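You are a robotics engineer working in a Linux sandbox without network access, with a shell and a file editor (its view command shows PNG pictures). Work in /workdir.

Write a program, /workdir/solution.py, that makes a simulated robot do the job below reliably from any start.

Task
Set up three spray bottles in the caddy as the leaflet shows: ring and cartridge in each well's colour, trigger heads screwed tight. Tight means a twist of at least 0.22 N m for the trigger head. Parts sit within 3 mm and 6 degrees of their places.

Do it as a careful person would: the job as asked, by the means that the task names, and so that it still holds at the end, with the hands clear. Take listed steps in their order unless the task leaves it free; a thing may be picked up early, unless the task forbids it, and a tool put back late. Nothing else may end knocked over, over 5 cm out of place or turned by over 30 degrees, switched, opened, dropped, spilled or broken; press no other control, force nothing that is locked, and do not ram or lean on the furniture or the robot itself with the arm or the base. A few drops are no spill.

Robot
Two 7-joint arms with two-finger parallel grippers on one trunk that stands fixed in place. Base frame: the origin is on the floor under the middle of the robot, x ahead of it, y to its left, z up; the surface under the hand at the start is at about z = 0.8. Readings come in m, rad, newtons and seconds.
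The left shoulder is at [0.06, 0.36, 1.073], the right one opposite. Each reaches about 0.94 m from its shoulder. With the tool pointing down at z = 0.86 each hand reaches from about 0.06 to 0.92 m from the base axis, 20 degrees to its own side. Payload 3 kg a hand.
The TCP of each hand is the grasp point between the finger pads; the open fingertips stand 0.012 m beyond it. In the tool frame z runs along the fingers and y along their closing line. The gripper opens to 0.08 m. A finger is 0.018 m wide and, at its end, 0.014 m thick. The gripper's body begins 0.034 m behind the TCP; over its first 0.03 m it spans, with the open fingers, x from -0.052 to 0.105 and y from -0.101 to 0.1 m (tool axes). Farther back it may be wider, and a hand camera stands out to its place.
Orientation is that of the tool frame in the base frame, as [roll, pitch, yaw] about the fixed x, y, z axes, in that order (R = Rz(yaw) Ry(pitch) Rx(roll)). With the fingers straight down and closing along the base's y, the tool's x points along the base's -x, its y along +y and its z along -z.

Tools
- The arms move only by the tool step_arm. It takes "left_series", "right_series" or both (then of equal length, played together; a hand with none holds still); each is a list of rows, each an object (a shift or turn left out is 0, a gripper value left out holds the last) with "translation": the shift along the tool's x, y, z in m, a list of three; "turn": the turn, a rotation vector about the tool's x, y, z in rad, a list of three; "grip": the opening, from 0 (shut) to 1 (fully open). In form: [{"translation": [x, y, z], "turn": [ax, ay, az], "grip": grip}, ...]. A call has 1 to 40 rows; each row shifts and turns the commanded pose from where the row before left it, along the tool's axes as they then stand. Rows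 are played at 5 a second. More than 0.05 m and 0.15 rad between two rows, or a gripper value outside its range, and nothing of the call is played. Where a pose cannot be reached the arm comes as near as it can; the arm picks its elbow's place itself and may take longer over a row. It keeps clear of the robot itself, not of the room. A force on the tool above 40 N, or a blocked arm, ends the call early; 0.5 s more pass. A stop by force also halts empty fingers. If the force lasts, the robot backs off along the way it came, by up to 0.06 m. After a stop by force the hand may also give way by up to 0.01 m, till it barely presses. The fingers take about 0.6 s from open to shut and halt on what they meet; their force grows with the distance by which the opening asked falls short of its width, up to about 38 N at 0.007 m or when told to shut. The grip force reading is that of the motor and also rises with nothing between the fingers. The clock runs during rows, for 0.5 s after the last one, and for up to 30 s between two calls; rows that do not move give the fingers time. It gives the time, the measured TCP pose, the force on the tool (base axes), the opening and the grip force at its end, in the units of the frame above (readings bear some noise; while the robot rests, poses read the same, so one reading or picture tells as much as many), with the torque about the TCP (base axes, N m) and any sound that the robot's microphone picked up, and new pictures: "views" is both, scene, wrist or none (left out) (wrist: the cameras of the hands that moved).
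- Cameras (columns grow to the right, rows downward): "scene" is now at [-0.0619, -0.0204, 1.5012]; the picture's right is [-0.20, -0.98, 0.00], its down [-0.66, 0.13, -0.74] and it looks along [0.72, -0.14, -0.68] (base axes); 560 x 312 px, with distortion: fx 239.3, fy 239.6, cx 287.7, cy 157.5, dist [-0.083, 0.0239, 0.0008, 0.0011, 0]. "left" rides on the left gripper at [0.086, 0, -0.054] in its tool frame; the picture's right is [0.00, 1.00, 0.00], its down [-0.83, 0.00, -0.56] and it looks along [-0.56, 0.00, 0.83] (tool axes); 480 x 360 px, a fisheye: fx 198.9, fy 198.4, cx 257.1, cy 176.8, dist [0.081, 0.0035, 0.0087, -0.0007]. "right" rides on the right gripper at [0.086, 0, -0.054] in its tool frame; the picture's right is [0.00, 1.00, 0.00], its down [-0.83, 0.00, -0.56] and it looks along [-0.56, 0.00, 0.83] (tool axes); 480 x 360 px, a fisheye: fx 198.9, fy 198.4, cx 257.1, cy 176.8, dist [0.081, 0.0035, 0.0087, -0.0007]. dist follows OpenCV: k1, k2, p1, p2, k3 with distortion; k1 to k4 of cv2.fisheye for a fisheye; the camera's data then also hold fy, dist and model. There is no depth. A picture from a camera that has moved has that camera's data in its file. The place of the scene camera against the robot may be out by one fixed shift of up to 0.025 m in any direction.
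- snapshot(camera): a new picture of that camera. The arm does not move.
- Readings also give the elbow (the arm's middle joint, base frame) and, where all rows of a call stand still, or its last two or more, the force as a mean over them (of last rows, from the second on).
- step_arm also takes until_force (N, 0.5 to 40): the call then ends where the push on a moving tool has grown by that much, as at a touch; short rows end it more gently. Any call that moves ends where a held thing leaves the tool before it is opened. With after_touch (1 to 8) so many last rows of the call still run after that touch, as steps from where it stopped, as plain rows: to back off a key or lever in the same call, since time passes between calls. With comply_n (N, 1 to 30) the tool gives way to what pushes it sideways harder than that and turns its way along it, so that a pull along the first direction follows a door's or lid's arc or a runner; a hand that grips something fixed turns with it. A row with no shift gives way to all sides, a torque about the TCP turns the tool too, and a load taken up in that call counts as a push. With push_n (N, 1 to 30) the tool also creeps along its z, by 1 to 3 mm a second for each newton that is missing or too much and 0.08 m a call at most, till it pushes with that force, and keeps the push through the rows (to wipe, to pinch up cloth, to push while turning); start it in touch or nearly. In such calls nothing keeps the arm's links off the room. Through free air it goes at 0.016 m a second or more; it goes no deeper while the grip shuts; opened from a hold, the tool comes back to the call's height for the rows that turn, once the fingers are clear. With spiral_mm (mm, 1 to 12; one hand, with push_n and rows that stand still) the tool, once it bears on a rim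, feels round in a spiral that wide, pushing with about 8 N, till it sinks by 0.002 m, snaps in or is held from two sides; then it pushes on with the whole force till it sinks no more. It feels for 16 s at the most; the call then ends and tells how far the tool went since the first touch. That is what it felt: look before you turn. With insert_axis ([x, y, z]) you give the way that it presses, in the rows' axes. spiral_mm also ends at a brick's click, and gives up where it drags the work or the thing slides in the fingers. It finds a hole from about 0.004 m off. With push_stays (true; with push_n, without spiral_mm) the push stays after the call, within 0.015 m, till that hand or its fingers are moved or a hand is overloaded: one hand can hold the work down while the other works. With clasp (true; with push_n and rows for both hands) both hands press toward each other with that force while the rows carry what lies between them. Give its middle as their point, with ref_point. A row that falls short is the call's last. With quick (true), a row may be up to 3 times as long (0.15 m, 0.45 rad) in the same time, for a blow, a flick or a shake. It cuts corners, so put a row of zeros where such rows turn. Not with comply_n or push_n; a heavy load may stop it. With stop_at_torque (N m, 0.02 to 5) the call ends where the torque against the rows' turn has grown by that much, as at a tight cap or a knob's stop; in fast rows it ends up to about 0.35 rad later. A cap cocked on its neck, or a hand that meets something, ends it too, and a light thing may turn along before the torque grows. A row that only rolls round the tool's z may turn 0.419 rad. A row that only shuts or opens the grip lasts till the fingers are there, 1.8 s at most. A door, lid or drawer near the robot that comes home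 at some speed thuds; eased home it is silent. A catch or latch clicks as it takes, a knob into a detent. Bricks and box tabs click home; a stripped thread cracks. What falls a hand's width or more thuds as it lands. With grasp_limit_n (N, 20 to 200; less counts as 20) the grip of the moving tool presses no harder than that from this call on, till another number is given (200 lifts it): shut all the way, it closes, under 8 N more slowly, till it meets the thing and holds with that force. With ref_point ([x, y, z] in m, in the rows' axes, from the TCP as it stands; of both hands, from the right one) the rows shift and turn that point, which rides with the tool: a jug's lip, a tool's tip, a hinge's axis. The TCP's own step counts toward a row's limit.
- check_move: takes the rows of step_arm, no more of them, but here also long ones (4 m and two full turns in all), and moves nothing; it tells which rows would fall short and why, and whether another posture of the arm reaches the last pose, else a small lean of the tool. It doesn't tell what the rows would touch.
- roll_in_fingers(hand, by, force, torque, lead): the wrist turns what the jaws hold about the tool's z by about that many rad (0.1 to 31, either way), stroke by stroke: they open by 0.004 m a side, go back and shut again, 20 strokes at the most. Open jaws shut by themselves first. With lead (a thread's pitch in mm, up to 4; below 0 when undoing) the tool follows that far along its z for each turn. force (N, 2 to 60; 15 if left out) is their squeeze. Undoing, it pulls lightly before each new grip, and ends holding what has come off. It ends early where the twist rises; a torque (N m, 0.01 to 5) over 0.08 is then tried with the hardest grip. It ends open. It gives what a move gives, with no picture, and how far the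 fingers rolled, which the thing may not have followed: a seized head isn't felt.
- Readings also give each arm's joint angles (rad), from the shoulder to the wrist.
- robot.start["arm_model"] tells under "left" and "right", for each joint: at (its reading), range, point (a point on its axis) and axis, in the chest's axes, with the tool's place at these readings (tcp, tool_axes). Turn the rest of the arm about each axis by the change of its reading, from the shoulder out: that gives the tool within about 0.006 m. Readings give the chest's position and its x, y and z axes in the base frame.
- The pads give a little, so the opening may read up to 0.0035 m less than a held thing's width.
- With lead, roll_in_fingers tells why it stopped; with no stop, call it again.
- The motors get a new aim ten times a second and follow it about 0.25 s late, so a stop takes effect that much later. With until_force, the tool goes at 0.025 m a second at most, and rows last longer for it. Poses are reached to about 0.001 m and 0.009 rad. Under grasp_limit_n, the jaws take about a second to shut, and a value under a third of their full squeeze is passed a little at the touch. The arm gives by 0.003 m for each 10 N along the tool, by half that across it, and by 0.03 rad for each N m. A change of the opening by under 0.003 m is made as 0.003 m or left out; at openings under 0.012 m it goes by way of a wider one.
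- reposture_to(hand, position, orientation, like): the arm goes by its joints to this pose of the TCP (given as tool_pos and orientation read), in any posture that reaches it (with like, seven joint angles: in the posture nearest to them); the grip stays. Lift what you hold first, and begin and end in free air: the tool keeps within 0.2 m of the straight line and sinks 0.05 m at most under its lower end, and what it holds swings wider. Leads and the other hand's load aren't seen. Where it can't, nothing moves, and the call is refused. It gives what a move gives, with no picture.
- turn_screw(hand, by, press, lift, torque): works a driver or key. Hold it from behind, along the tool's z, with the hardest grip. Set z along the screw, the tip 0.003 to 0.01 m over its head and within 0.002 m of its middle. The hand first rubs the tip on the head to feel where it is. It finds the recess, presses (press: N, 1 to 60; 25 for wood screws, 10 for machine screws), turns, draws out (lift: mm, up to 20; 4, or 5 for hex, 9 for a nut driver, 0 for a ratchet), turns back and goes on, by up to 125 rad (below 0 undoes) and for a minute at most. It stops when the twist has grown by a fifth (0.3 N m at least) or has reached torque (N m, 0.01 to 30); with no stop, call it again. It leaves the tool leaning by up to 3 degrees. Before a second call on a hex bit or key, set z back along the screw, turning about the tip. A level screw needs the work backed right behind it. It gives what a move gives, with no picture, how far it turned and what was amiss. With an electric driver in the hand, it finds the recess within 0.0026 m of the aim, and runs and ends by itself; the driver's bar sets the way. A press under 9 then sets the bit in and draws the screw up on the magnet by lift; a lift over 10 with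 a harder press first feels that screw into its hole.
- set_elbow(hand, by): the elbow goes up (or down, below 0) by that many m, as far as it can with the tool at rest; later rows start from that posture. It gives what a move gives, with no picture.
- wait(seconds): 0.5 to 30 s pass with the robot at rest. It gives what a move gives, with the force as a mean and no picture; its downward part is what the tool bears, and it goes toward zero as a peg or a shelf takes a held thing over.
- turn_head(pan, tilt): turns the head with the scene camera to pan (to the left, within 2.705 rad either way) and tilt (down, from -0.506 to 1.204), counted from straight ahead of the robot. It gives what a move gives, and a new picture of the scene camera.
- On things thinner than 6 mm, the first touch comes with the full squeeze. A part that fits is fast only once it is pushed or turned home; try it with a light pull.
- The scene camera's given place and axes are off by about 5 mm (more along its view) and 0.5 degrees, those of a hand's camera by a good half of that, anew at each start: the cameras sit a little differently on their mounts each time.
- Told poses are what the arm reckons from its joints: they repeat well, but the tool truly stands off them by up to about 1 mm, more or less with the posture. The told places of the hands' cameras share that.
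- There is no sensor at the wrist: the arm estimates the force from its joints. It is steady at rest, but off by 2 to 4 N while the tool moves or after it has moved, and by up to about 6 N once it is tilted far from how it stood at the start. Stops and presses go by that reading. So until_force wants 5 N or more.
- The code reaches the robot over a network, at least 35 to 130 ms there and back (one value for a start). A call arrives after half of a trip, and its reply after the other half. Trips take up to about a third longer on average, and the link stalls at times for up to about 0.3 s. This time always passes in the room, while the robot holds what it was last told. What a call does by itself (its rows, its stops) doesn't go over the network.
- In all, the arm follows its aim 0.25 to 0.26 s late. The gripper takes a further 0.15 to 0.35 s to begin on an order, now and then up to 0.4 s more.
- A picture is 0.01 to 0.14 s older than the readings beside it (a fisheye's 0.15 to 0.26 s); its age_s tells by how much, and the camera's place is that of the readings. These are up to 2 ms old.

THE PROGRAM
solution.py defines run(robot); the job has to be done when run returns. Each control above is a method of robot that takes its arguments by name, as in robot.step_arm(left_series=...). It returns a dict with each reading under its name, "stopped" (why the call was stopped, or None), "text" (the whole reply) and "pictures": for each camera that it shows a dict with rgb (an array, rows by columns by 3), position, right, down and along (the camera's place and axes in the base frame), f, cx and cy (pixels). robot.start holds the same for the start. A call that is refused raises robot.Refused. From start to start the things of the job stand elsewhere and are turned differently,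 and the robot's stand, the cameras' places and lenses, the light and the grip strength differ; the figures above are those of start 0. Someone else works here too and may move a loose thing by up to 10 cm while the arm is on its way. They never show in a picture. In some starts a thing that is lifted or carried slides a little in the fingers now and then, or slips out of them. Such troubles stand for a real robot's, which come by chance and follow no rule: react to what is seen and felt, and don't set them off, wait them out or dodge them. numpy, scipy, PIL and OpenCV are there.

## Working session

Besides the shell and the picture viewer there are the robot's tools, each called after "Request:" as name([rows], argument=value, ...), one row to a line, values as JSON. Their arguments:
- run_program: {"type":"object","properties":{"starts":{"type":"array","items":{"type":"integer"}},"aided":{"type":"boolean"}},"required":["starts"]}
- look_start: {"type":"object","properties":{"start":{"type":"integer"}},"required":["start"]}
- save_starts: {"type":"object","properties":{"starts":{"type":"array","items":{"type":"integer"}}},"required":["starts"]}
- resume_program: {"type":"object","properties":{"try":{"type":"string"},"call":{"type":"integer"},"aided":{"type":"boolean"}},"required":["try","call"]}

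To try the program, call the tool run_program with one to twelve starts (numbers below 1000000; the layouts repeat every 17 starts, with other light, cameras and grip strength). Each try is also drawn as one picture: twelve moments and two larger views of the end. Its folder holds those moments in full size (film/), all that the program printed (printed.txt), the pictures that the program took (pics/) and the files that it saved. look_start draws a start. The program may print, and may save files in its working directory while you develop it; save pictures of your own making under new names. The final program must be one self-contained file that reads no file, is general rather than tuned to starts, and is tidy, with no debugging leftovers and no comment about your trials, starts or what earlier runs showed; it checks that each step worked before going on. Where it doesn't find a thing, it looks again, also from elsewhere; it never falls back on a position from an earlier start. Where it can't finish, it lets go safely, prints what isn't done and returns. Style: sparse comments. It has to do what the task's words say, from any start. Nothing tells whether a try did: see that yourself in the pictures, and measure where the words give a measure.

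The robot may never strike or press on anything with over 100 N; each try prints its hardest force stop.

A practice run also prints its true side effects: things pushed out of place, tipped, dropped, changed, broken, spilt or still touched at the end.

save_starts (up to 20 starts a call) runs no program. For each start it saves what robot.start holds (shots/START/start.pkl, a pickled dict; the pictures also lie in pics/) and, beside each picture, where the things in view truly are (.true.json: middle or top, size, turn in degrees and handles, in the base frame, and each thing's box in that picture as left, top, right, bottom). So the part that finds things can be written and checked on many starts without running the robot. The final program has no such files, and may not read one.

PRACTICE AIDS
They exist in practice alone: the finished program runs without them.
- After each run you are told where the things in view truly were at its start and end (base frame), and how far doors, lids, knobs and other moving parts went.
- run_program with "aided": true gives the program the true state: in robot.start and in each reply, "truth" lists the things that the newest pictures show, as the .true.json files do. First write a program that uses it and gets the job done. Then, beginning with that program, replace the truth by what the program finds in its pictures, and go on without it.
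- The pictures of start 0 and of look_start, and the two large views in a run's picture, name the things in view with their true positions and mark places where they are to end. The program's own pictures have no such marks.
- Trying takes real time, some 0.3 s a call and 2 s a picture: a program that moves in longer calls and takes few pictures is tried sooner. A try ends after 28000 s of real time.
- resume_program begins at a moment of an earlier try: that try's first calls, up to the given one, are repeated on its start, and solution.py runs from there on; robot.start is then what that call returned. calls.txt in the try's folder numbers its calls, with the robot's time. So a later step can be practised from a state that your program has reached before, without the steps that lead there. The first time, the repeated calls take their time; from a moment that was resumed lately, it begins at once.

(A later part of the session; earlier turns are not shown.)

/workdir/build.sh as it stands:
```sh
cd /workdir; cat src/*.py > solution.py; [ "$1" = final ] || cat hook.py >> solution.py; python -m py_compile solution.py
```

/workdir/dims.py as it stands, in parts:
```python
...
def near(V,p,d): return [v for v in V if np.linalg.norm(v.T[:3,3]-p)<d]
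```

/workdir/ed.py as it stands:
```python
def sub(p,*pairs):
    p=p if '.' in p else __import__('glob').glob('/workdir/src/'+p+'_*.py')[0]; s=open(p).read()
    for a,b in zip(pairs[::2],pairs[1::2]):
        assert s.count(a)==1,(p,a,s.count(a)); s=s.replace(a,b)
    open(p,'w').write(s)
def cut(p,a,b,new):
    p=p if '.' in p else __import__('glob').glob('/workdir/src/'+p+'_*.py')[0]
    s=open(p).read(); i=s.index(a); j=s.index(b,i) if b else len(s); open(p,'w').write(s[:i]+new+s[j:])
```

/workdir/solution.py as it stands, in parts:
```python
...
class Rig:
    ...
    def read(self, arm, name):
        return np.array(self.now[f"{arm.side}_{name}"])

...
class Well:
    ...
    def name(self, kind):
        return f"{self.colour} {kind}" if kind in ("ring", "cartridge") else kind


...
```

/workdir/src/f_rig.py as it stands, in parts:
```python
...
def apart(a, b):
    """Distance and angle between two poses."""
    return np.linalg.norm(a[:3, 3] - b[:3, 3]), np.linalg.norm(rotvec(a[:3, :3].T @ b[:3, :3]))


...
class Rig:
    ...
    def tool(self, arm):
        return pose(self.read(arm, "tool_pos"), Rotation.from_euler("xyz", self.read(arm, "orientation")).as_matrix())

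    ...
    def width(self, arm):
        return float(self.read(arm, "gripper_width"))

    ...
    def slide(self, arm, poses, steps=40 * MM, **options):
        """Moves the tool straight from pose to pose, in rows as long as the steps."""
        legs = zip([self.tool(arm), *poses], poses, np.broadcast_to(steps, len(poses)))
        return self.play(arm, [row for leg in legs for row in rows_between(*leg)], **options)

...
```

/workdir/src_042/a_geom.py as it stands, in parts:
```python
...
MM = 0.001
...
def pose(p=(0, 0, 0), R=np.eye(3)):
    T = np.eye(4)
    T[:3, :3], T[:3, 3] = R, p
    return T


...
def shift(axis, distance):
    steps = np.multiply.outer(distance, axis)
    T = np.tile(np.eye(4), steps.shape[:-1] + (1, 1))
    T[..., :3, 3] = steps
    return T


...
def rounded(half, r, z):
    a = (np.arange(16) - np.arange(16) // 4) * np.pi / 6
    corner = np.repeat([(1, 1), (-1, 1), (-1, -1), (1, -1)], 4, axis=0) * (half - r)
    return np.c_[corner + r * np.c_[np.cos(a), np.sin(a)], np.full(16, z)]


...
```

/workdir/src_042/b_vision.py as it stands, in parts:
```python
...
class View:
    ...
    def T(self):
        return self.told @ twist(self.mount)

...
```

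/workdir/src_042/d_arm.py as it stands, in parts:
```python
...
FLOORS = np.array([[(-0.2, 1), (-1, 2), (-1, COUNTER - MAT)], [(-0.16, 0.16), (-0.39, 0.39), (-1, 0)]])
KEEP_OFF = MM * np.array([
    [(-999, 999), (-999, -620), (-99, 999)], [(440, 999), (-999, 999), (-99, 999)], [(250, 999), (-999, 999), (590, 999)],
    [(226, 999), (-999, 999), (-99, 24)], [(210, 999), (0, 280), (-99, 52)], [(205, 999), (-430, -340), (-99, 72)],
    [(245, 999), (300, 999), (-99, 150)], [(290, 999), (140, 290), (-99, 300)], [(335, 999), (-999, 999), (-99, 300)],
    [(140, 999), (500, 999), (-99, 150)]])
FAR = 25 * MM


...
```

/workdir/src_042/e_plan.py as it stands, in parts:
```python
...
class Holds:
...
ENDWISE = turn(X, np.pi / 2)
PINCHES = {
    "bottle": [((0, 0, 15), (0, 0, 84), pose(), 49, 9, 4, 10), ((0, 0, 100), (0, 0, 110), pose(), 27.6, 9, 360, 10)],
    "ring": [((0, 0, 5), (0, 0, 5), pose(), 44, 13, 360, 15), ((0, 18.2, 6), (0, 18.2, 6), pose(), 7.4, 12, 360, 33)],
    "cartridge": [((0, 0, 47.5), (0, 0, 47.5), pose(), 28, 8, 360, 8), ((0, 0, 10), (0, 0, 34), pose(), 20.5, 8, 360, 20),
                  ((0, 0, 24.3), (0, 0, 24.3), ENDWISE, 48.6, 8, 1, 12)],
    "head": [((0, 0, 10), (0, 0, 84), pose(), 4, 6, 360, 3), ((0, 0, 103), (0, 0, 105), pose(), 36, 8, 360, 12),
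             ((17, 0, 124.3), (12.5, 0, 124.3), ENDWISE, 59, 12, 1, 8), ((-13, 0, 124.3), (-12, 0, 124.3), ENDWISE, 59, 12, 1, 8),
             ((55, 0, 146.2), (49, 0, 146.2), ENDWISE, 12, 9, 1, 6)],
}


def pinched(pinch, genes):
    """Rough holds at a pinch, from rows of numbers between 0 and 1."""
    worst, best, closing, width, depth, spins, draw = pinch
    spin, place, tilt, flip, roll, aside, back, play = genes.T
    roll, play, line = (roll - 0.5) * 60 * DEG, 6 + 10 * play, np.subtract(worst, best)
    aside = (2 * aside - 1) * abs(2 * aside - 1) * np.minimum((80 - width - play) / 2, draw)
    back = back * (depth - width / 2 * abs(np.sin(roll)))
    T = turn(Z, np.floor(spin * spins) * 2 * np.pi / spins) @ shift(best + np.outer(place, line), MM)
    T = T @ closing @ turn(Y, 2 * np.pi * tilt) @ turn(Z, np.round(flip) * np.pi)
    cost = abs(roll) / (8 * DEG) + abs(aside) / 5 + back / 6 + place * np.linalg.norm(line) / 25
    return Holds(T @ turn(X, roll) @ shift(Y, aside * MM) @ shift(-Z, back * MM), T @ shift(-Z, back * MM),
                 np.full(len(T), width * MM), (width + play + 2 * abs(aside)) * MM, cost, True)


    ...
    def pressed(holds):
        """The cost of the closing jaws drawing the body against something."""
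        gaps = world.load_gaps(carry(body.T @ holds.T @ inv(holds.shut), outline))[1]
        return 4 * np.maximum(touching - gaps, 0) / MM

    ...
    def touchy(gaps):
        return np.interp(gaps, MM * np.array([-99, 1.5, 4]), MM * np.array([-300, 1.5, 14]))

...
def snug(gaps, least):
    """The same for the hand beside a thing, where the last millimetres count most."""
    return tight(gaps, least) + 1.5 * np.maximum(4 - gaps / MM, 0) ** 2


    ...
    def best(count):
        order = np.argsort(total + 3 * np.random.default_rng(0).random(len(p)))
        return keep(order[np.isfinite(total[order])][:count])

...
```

```bash
cd /workdir; cat src/b_vision.py; sed -n '1,78p' src/d_arm.py; sh build.sh final; awk 'length>120{print FILENAME":"FNR": "length}' src/*.py; python -m pyflakes solution.py 2>&1 | head
```

```text
# ---------------------------------------------------------------- pictures

def hand_pieces(opening):
    pieces = [Piece(block((-20.5, 20.5), (-104, 104), (-110, -35)), "grey")]
    gap = opening / MM / 2
    for side in (-1, 1):
        tip = block((-10.5, 10.5), (gap - 0.5, gap + 15), (-6, 14))
        root = block((-14, 14), (gap + 6, gap + 30), (-36, -20))
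        pieces.append(Piece(np.vstack([tip, root]) * (1, side, 1), "grey"))
    return pieces


def camera_pose(picture):
    axes = np.c_[picture["right"], picture["down"], picture["along"]]
    return pose(picture["position"], Rotation.from_matrix(axes).as_matrix())


class View:
    """A picture of a hand's fisheye, which sits at `seat` on the tool; its views share the correction `mount`."""

    def __init__(self, picture, tool, opening, seat, mount):
        self.told, self.tool, self.mount = tool @ seat, tool, mount
        self.focus = np.array([picture["f"], picture["fy"]])
        self.middle = np.array([picture["cx"], picture["cy"]])
        self.dist = np.r_[np.asarray(picture["dist"])[::-1], 1]
        self.raw = np.asarray(picture["rgb"])
        self.opening = opening
        self.mask()
        self.develop(self.raw.astype(np.float32))

    def mask(self):
        """Marks the pixels that the hand leaves free."""
        size = self.raw.shape
        v, u = np.mgrid[1.5:size[0]:4, 1.5:size[1]:4]
        flat = (np.c_[u.ravel(), v.ravel()] - self.middle) / self.focus
        table = np.linspace(0, 1.4, 100)
        angle = np.interp(np.linalg.norm(flat, axis=1), table * np.polyval(self.dist, table ** 2), table)
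        in_tool = inv(self.tool) @ self.T
        far = carry(in_tool, np.c_[unit(flat) * np.sin(angle)[:, None], np.cos(angle)])
        free = angle < 62 * DEG
        for piece in hand_pieces(self.opening):
            free &= ~piece.hides(in_tool[:3, 3], far)
        free = cv2.resize(free.reshape(u.shape).astype(np.float32), size[1::-1])
        free[:3], free[-3:], free[:, :3], free[:, -3:] = 0, 0, 0, 0
        self.valid = (free > 0.9).astype(np.float32)

    def develop(self, rgb):
        pixels = rgb[self.valid > 0]
        grey = pixels[np.ptp(pixels, axis=1) < 0.25 * pixels.max(1)]
        rgb = rgb / grey.mean(0)
        rgb /= np.percentile(rgb.mean(2)[self.valid > 0], 92)
        self.rgb = cv2.GaussianBlur(rgb, (0, 0), 0.6).astype(np.float32)
        low, middle, high = np.moveaxis(np.sort(self.rgb, 2), 2, 0)
        hues = np.clip(2.5 * (self.rgb - middle[..., None]) / (high[..., None] + 0.15) - 0.15, 0, 1)
        self.tones = np.dstack([hues, np.minimum(low, 1.3), 1 - np.minimum(high, 1.0)])
        steps = np.linalg.norm(self.rgb[:, 1:] - self.rgb[:, :-1], axis=2)
        self.grain = np.percentile(steps[self.valid[:, 1:] > 0], 35)

    @property
    def T(self):
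        return self.told @ twist(self.mount)

    def project(self, points):
        T = self.T
        q = (points - T[:3, 3]) @ T[:3, :3]
        r = np.hypot(q[..., 0], q[..., 1]) + 1e-9
        angle = np.minimum(np.arctan2(r, q[..., 2]), 1.5)
        return q[..., :2] * (angle * np.polyval(self.dist, angle ** 2) / r)[..., None] * self.focus + self.middle


def pad_view(views):
    """The mean of one camera's views with open fingers: it shows the pads against an even ground."""
    mean = copy.copy(views[0])
    mean.develop(np.mean([view.raw for view in views], 0, np.float32))
    mean.valid = np.ones_like(mean.valid)
    return mean


def sample(image, uv, how=cv2.INTER_LINEAR):
    return cv2.remap(image, uv.astype(np.float32), None, how)


class Edges:
    """Where a body's edges should lie in a view, and where the picture has them."""

    def __init__(self, body, view, reach, others=()):
        shape, eye = body.shape, view.T[:3, 3]
        seen, rim = shape.outline(carry(inv(body.T), eye))
        self.total = len(seen)
        points = carry(body.T, shape.point[seen])
        uv = view.project(points)
        keep = sample(view.valid, uv[:, None])[:, 0] > 0.99 if len(seen) else np.zeros(0, bool)
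        for other in others:
            if keep.any() and np.linalg.norm(np.cross(other.centre - eye, unit(body.centre - eye))) < (
                    other.shape.radius + shape.radius):
                keep[keep] = ~other.hides(eye, points[keep])
        self.count = keep.sum()
        if self.count < 6:
            self.count = 0
            return
        seen, rim, uv, self.points = seen[keep], rim[keep], uv[keep], points[keep]
        slope = (view.project(self.points[:, None] + 1e-5 * np.eye(3)) - uv[:, None]) / 1e-5
        run, out = (np.einsum("ni,nij->nj", v[seen] @ body.T[:3, :3].T, slope) for v in (shape.tangent, shape.out))
        self.length = np.linalg.norm(run, axis=1) / np.linalg.norm(slope, axis=(1, 2)) * np.sqrt(2)
        run = unit(run)
        normal = run[:, ::-1] * (1, -1)
        normal *= np.where(np.sum(normal * out, 1) < 0, -1, 1)[:, None]
        self.slope = np.einsum("nij,nj->ni", slope, normal)
        self.uv, self.normal = uv, normal
        self.trace(view, run, np.where(rim, shape.channel[seen], -1), reach)

    def trace(self, view, run, channel, reach):
        steps = np.arange(-np.ceil(reach) - 1.5, np.ceil(reach) + 1.6, 0.5)
        line = self.uv[:, None] + steps[:, None] * self.normal[:, None]
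        rgb = sum(sample(view.rgb, line + s * run[:, None], cv2.INTER_CUBIC) for s in (-1, 0, 1)) / 3
        strength = np.linalg.norm(rgb[:, 2:] - rgb[:, :-2], axis=2)
        tones = np.dstack([sample(view.tones[..., :4], line), sample(view.tones[..., 4], line)])
        tone = tones[np.arange(self.count), :, channel]
        falls = (tone[:, :-2] > tone[:, 2:]) | (channel < 0)[:, None]
        rows, steps = np.arange(self.count), steps[2:-2]
        inner = strength[:, 1:-1]
        peak = (inner >= strength[:, :-2]) & (inner > strength[:, 2:])
        merit = peak * np.where(falls[:, 1:-1], 1, np.where(channel < 3, 0.05, 0.2)[:, None])
        merit = merit * np.sqrt(inner) * np.exp(-0.7 * (steps / reach) ** 2)
        best = merit.argmax(1)
        a, b, c = (strength[rows, best + k] for k in range(3))
        self.miss = steps[best] + 0.25 * (a - c) / np.minimum(a - 2 * b + c, -1e-6)
        self.trust = (merit[rows, best] > 0) * b ** 2 / (b ** 2 + (2.5 * view.grain) ** 2) * np.minimum(self.length, 1)
        self.trust *= np.where(falls[rows, best + 1], 1, np.where(channel < 3, 0.05, 0.5))


def in_view(body, views, others=()):
    """The share of the body's edges that lie in a view, summed over the views."""
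    return sum(edges.count / max(edges.total, 1) for edges in (Edges(body, view, 1, others) for view in views))


def support(body, views, others=(), within=0.9):
    """The share of the body's visible edges that the pictures bear out, within so many pixels."""
    found = expected = 0.0
    for view in views:
        edges = Edges(body, view, 3, others)
        if edges.count:
            weight = 1 / np.linalg.norm(body.centre - view.T[:3, 3]) ** 2
            found += weight * np.sum(edges.trust * np.exp(-(edges.miss / within) ** 2))
            expected += weight * np.minimum(edges.length, 1).sum()
    return found / expected if expected else 0.0


FLAT = np.array([20 * MM, 20 * MM, 0.1 * MM, 0.05 * DEG, 0.05 * DEG, 20 * DEG])
FREE = np.array([20 * MM, 20 * MM, 10 * MM, 15 * DEG, 15 * DEG, 20 * DEG])
MOUNT = np.array([2 * MM, 2 * MM, 3.5 * MM, 0.25 * DEG, 0.25 * DEG, 0.25 * DEG])
PAD_WEIGHT = 30  # the pads ride with the camera, so their edges are free of the arm's errors
COARSE, FINE = (6, 5, 4, 3, 2, 2, 1.5), (3, 2, 2, 1.5)


def fit(bodies, views, slack, reaches=COARSE, others=(), frame=None, pad_views=()):
    """Moves the bodies, and the mounts of the pad views' cameras, till the edges match the pictures.

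    The slack tells how far a body may shift and turn, about the frame's origin and axes.
    """
    mounts = [view.mount for view in pad_views]
    size = 6 * (len(bodies) + len(mounts))
    spread = np.r_[np.broadcast_to(slack, (len(bodies), 6)).ravel(), np.tile(MOUNT, len(mounts))]
    frames = [pose(body.centre) if frame is None else frame for body in bodies]
    begin = [body.T for body in bodies]
    state = np.r_[np.zeros(6 * len(bodies)), np.ravel(mounts)]
    for reach in reaches:
        sights = [(Edges(body, view, reach, [b for b in (*bodies, *others) if b is not body]), view,
                   [(i, frames[i] @ pose(state[6 * i:6 * i + 3]), 1)])
                  for (i, body), view in itertools.product(enumerate(bodies), views)]
        sights += [(Edges(Body("pads", view.tool), view, 1.5 * reach), view, []) for view in pad_views]
        blocks = []
        for edges, view, pivots in sights:
            if not edges.count:
                continue
            J = np.zeros((edges.count, size))
            pivots += [(len(bodies) + k, view.T, -1) for k, mount in enumerate(mounts) if mount is view.mount]
            for k, F, sign in pivots:
                lever = np.cross(edges.points - F[:3, 3], edges.slope)
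                J[:, 6 * k:6 * k + 6] = sign * np.c_[edges.slope @ F[:3, :3], lever @ F[:3, :3]]
            blocks.append((J, edges.miss, edges.trust * (PAD_WEIGHT if view in pad_views else 1)))
        if not blocks:
            return
        J, miss, trust = (np.concatenate(part) for part in zip(*blocks))
        step = np.zeros(size)
        for scale in (reach, reach / 2, reach / 3):
            weight = trust / (1 + ((miss - J @ step) / scale) ** 2) ** 2 / (0.25 * reach + 0.4) ** 2
            step = np.linalg.solve((J.T * weight) @ J + np.diag(spread ** -2),
                                   J.T @ (weight * miss) - state / spread ** 2)
        state += step
        for i, body in enumerate(bodies):
            body.T = frames[i] @ twist(state[6 * i:6 * i + 6]) @ inv(frames[i]) @ begin[i]
        for mount, value in zip(mounts, state[6 * len(bodies):].reshape(-1, 6)):
            mount[:] = value


# ---------------------------------------------------------------- arms and room

class Arm:
    HOME = np.array([0, 0, 0, 1.9, 0, 1.25, -0.78])
    STIFF = np.array([1, 0.3, 2, 0.3, 0.4, 0.3, 0.1])

    def __init__(self, side, start):
        model = start["arm_model"][side]
        chest = pose(start["chest position"], np.transpose(start["chest axes"]))
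        self.side, self.mount = side, np.zeros(6)
        self.zero, (self.low, self.high) = np.array(model["at"]), np.transpose(model["range"])
        self.low[3] = max(self.low[3], 0.5)  # short of the straight elbow
        self.points = carry(chest, np.array(model["point"]))
        self.axes = unit(np.array(model["axis"]) @ chest[:3, :3].T)
        self.tool = chest @ pose(model["tcp"], Rotation.from_matrix(np.transpose(model["tool_axes"])).as_matrix())
        self.shoulder = self.points[1]
        self.parked = pose((0.3, np.sign(self.shoulder[1]) * 0.45, 1.25)) @ DOWN
        self.parked_joints = self.solve(self.parked[None])[0][0]
        self.twin = self.spine(self.parked_joints[None])[0] * (1, -1, 1)  # the other arm, parked

    def forward(self, q):
        """Tool poses, joint axes and joint places for rows of joint angles."""
        T = np.tile(np.eye(4), (len(q), 1, 1))
        R, axes, points = T[:, :3, :3], [], []
        for axis, point, angle in zip(self.axes, self.points, (q - self.zero).T[..., None, None]):
            axes.append(R @ axis)
            points.append(R @ point + T[:, :3, 3])
            K = np.cross(np.eye(3), axis)
            R[:] = R @ (np.eye(3) + np.sin(angle) * K + (1 - np.cos(angle)) * (K @ K))
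            T[:, :3, 3] = points[-1] - R @ point
        return T @ self.tool, np.stack(axes, 1), np.stack(points, 1)

    def spine(self, q):
        """Points along the forearm and the wrist, and last the middle of the hand."""
        T, _, joints = self.forward(q)
        forearm = [joints[:, 3] + share * (joints[:, 5] - joints[:, 3]) for share in (0, 0.4, 0.7, 1)]
        return np.stack(forearm + [T[:, :3, 3] - back * T[:, :3, 2] for back in (0.21, 0.07)], 1)

    def inverse(self, T, q, rounds=30, pull=0.2):
        """Joint angles near q for the poses, and how far they fall short."""
        for left in range(rounds, 0, -1):
            now, axes, points = self.forward(q)
            error = np.c_[(T - now)[:, :3, 3], 0.2 * rotvec(T[:, :3, :3] @ now[:, :3, :3].swapaxes(1, 2))]
            Jt = np.concatenate([np.cross(axes, now[:, None, :3, 3] - points), 0.2 * axes], 2)
            J = Jt.swapaxes(1, 2)
            ease = np.maximum(self.low + 0.4 - q, 0) - np.maximum(q - self.high + 0.4, 0)
            drift = (pull * (left > 6) * (self.STIFF * (self.HOME - q) + 4 * ease))[..., None]
            step = (drift + Jt @ np.linalg.solve(J @ Jt + 2e-4 * np.eye(6), error[..., None] - J @ drift))[..., 0]
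            step /= np.maximum(1, abs(step).max(1, keepdims=True) / 0.5)
            q = np.clip(q + step, self.low + 0.06, self.high - 0.06)
        return q, np.linalg.norm(error, axis=1)

    def spare_reach(self, T):
        """How much farther the wrist could get from the shoulder with the tool at each pose."""
        local = carry(inv(T), self.shoulder[None])[:, 0]
        return 0.717 - np.hypot(np.hypot(local[:, 0], local[:, 1]) - 0.088, local[:, 2] + 0.21)

    def strain(self, q):
        room = np.minimum(q - self.low, self.high - q)
        return np.sum(self.STIFF * (q - self.HOME) ** 2 + 30 * np.maximum(0.4 - room, 0) ** 2, -1)

    def solve(self, T):
        """The easiest posture for each pose, and its strain (infinite if out of reach)."""
        goals, q = np.repeat(T, 3, 0), np.tile(self.HOME, (3 * len(T), 1))
        q[:, 0] = heading(goals[:, :3, 3] - self.shoulder)
        q[:, 4] = np.tile((0, 1.6, -1.6), len(T))
        roll = heading((inv(self.forward(q)[0]) @ goals)[:, :3, 0])
        q[:, 6] += wrap(roll)
        q, error = self.inverse(goals, q)
        strain = np.where(error < 0.5 * MM, self.strain(q), np.inf).reshape(-1, 3)
        return q.reshape(-1, 3, 7)[np.arange(len(T)), strain.argmin(1)], strain.min(1)


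def box_gaps(points, boxes, corners=itertools.repeat(0.0)):
    """Signed distance from each point to the nearest of the boxes, whose upright edges may be rounded."""
    gaps = np.full(points.shape[:-1], np.inf, points.dtype)
src/a_geom.py:230: 123
src/d_arm.py:101: 122
src/d_arm.py:167: 127
src/e_plan.py:72: 122
src/e_plan.py:75: 130
src/e_plan.py:106: 121
src/e_plan.py:113: 121
src/e_plan.py:128: 121
src/i_job.py:209: 126
src/i_job.py:385: 124
python3.13: No module named pyflakes
```

```bash
cd /workdir; for x in a_geom.py:230 d_arm.py:101 d_arm.py:167 e_plan.py:72 e_plan.py:75 e_plan.py:106 e_plan.py:113 e_plan.py:128 i_job.py:209 i_job.py:385; do sed -n "${x#*:}p" src/${x%:*}; done
cat > unused.py <<'E'
import ast,re,collections
s=open('solution.py').read(); t=ast.parse(s)
uses=collections.Counter()
for n in ast.walk(t):
    if isinstance(n,ast.Name) and isinstance(n.ctx,ast.Load): uses[n.id]+=1
    if isinstance(n,ast.Attribute) and isinstance(n.ctx,ast.Load): uses[n.attr]+=1
for n in ast.walk(t):
    if isinstance(n,(ast.FunctionDef,ast.ClassDef)) and not uses[n.name] and not n.name.startswith('__'): print('def',n.name)
    if isinstance(n,ast.Name) and isinstance(n.ctx,ast.Store) and not uses[n.id] and n.id!='_': print('name',n.id,n.lineno)
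    if isinstance(n,ast.Attribute) and isinstance(n.ctx,ast.Store) and not uses[n.attr]: print('attr',n.attr,n.lineno)
    if isinstance(n,ast.FunctionDef):
        loads={m.id for m in ast.walk(n) if isinstance(m,ast.Name) and isinstance(m.ctx,ast.Load)}
        for a in n.args.args:
            if a.arg not in loads and a.arg!='self': print('arg',n.name,a.arg)
        for m in ast.walk(n):
            if isinstance(m,ast.Name) and isinstance(m.ctx,ast.Store) and m.id not in loads and m.id!='_': print('local',n.name,m.id)
E
python unused.py
```

```text
        Piece(np.vstack([rounded(24.7, 9.3, 0), rounded(24.7, 9.3, 83.4), rounded(23.6, 8.2, 84.5)]), "glass", clear=True),
    [(-999, 999), (-999, -620), (-99, 999)], [(440, 999), (-999, 999), (-99, 999)], [(250, 999), (-999, 999), (590, 999)],
                    row, k = np.nonzero(((points[rows] > corners.min(0) - FAR) & (points[rows] < corners.max(0) + FAR)).all(2))
    "cartridge": [((0, 0, 47.5), (0, 0, 47.5), pose(), 28, 8, 360, 8), ((0, 0, 10), (0, 0, 34), pose(), 20.5, 8, 360, 20),
             ((17, 0, 124.3), (12.5, 0, 124.3), ENDWISE, 59, 12, 1, 8), ((-13, 0, 124.3), (-12, 0, 124.3), ENDWISE, 59, 12, 1, 8),
        gaps = np.array([touchy(floors), zones, touchy(spare - 2 * MM), -0.1 * T[:, 2, 2] - 0.04, *np.ones((2, len(T)))])
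            merits[live] = -snug(gaps[:, live], -np.inf).sum(0) - holds.cost[live] - pressed(pinched(pinch, genes[live]))
                genes = np.vstack([best] + [best + spread * random.normal(size=best.shape) * (0.3, 1, 0.3, 0, 2, 2, 2, 2)
        if abs(rig.width(arm) - plan.width + 1.5 * MM) > min(6 * MM, 0.6 * plan.width) or apart(rig.tool(arm), T)[0] > 5 * MM:
            return not rig.slide(arm, aside @ shift(Z, MM * np.array(heights)) @ T, MM * np.array(steps), until_force=force)
```

```bash
cd /workdir; python - <<'E'
from ed import *
sub('a','''rounded(23.6, 8.2, 84.5)]), "glass", clear=True),''','''rounded(23.6, 8.2, 84.5)]),
              "glass", clear=True),''')
cut('d','KEEP_OFF = MM','FAR = 25','''KEEP_OFF = MM * np.array([
    [(-999, 999), (-999, -620), (-99, 999)], [(440, 999), (-999, 999), (-99, 999)],
    [(250, 999), (-999, 999), (590, 999)], [(226, 999), (-999, 999), (-99, 24)],
    [(210, 999), (0, 280), (-99, 52)], [(205, 999), (-430, -340), (-99, 72)],
    [(245, 999), (300, 999), (-99, 150)], [(290, 999), (140, 290), (-99, 300)],
    [(335, 999), (-999, 999), (-99, 300)], [(140, 999), (500, 999), (-99, 150)]])
''')
sub('d','''                    row, k = np.nonzero(((points[rows] > corners.min(0) - FAR) & (points[rows] < corners.max(0) + FAR)).all(2))
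''','''                    near = (points[rows] > corners.min(0) - FAR) & (points[rows] < corners.max(0) + FAR)
                    row, k = np.nonzero(near.all(2))
''')
cut('e','PINCHES = {','def pinched','''PINCHES = {
    "bottle": [((0, 0, 15), (0, 0, 84), pose(), 49, 9, 4, 10),
               ((0, 0, 100), (0, 0, 110), pose(), 27.6, 9, 360, 10)],
    "ring": [((0, 0, 5), (0, 0, 5), pose(), 44, 13, 360, 15),
             ((0, 18.2, 6), (0, 18.2, 6), pose(), 7.4, 12, 360, 33)],
    "cartridge": [((0, 0, 47.5), (0, 0, 47.5), pose(), 28, 8, 360, 8),
                  ((0, 0, 10), (0, 0, 34), pose(), 20.5, 8, 360, 20),
                  ((0, 0, 24.3), (0, 0, 24.3), ENDWISE, 48.6, 8, 1, 12)],
    "head": [((0, 0, 10), (0, 0, 84), pose(), 4, 6, 360, 3),
             ((0, 0, 103), (0, 0, 105), pose(), 36, 8, 360, 12),
             ((17, 0, 124.3), (12.5, 0, 124.3), ENDWISE, 59, 12, 1, 8),
             ((-13, 0, 124.3), (-12, 0, 124.3), ENDWISE, 59, 12, 1, 8),
             ((55, 0, 146.2), (49, 0, 146.2), ENDWISE, 12, 9, 1, 6)],
}


''')
sub('e','''        gaps = np.array([touchy(floors), zones, touchy(spare - 2 * MM), -0.1 * T[:, 2, 2] - 0.04, *np.ones((2, len(T)))])
''','''        downward = -0.1 * T[:, 2, 2] - 0.04
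        gaps = np.array([touchy(floors), zones, touchy(spare - 2 * MM), downward, *np.ones((2, len(T)))])
''','''            merits[live] = -snug(gaps[:, live], -np.inf).sum(0) - holds.cost[live] - pressed(pinched(pinch, genes[live]))
''','''            cost = holds.cost[live] + pressed(pinched(pinch, genes[live]))
            merits[live] = -snug(gaps[:, live], -np.inf).sum(0) - cost
''','''                genes = np.vstack([best] + [best + spread * random.normal(size=best.shape) * (0.3, 1, 0.3, 0, 2, 2, 2, 2)
                                            for _ in range(10)])
''','''                changes = spread * random.normal(size=(10, *best.shape)) * (0.3, 1, 0.3, 0, 2, 2, 2, 2)
                genes = np.vstack([best, *(best + changes)])
''')
sub('i','''        if abs(rig.width(arm) - plan.width + 1.5 * MM) > min(6 * MM, 0.6 * plan.width) or apart(rig.tool(arm), T)[0] > 5 * MM:
''','''        misfit = abs(rig.width(arm) - plan.width + 1.5 * MM)
        if misfit > min(6 * MM, 0.6 * plan.width) or apart(rig.tool(arm), T)[0] > 5 * MM:
''','''            return not rig.slide(arm, aside @ shift(Z, MM * np.array(heights)) @ T, MM * np.array(steps), until_force=force)
''','''            poses = aside @ shift(Z, MM * np.array(heights)) @ T
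            return not rig.slide(arm, poses, MM * np.array(steps), until_force=force)
''')
E
sh build.sh final; awk 'length>120{print FILENAME":"FNR": "length}' src/*.py; python unused.py; export OMP_NUM_THREADS=1; (timeout 300 python mock.py 4 > m4.txt 2>&1 &); timeout 300 python mock.py 11 > m14.txt 2>&1; sleep 35; cat m4.txt m14.txt | cut -c1-500; sh build.sh; rm -rf src_044; cp -r src src_044
```

```text
== 4 calls 336 short 0.0  66s (54)  hH(156,4)>m(-113,-146)rR12 c40g0.5; bB(154,189)>m(-110,229)lR27 c3g3.8; hH(-64,-206)>pPr c17g4.0; hH(102,-116)>wr c14; hH(-4,371)>m(7,376)lR4 c23g4.8; hH(-19,304)>pPr c18g3.7; hH(102,-116)>wr c16; hH(-114,-14)>m(-14,-325)rR12 c26g4.5; hH(-81,-286)>pPr c17g4.0; hH(102,-116)>wr c16; OK
== 11 calls 339 short 0.0  38s (31)  hH(50,-6)>m(27,-223)rR4 c23; rR(168,-142)>m(-110,-289)rR7 c38g1.7; gC(186,-56)>m(-92,210)rR20 c35g3.6; hH(0,-295)>pPr c17g4.1; hH(102,-116)>wr c14; hH(94,300)>pPr c20; hH(102,-116)>wr c16; hH(-151,-138)>m(-165,-231)r c25; hH(-89,-245)>pPr c17g4.1; hH(102,-116)>wr c16; OK
```

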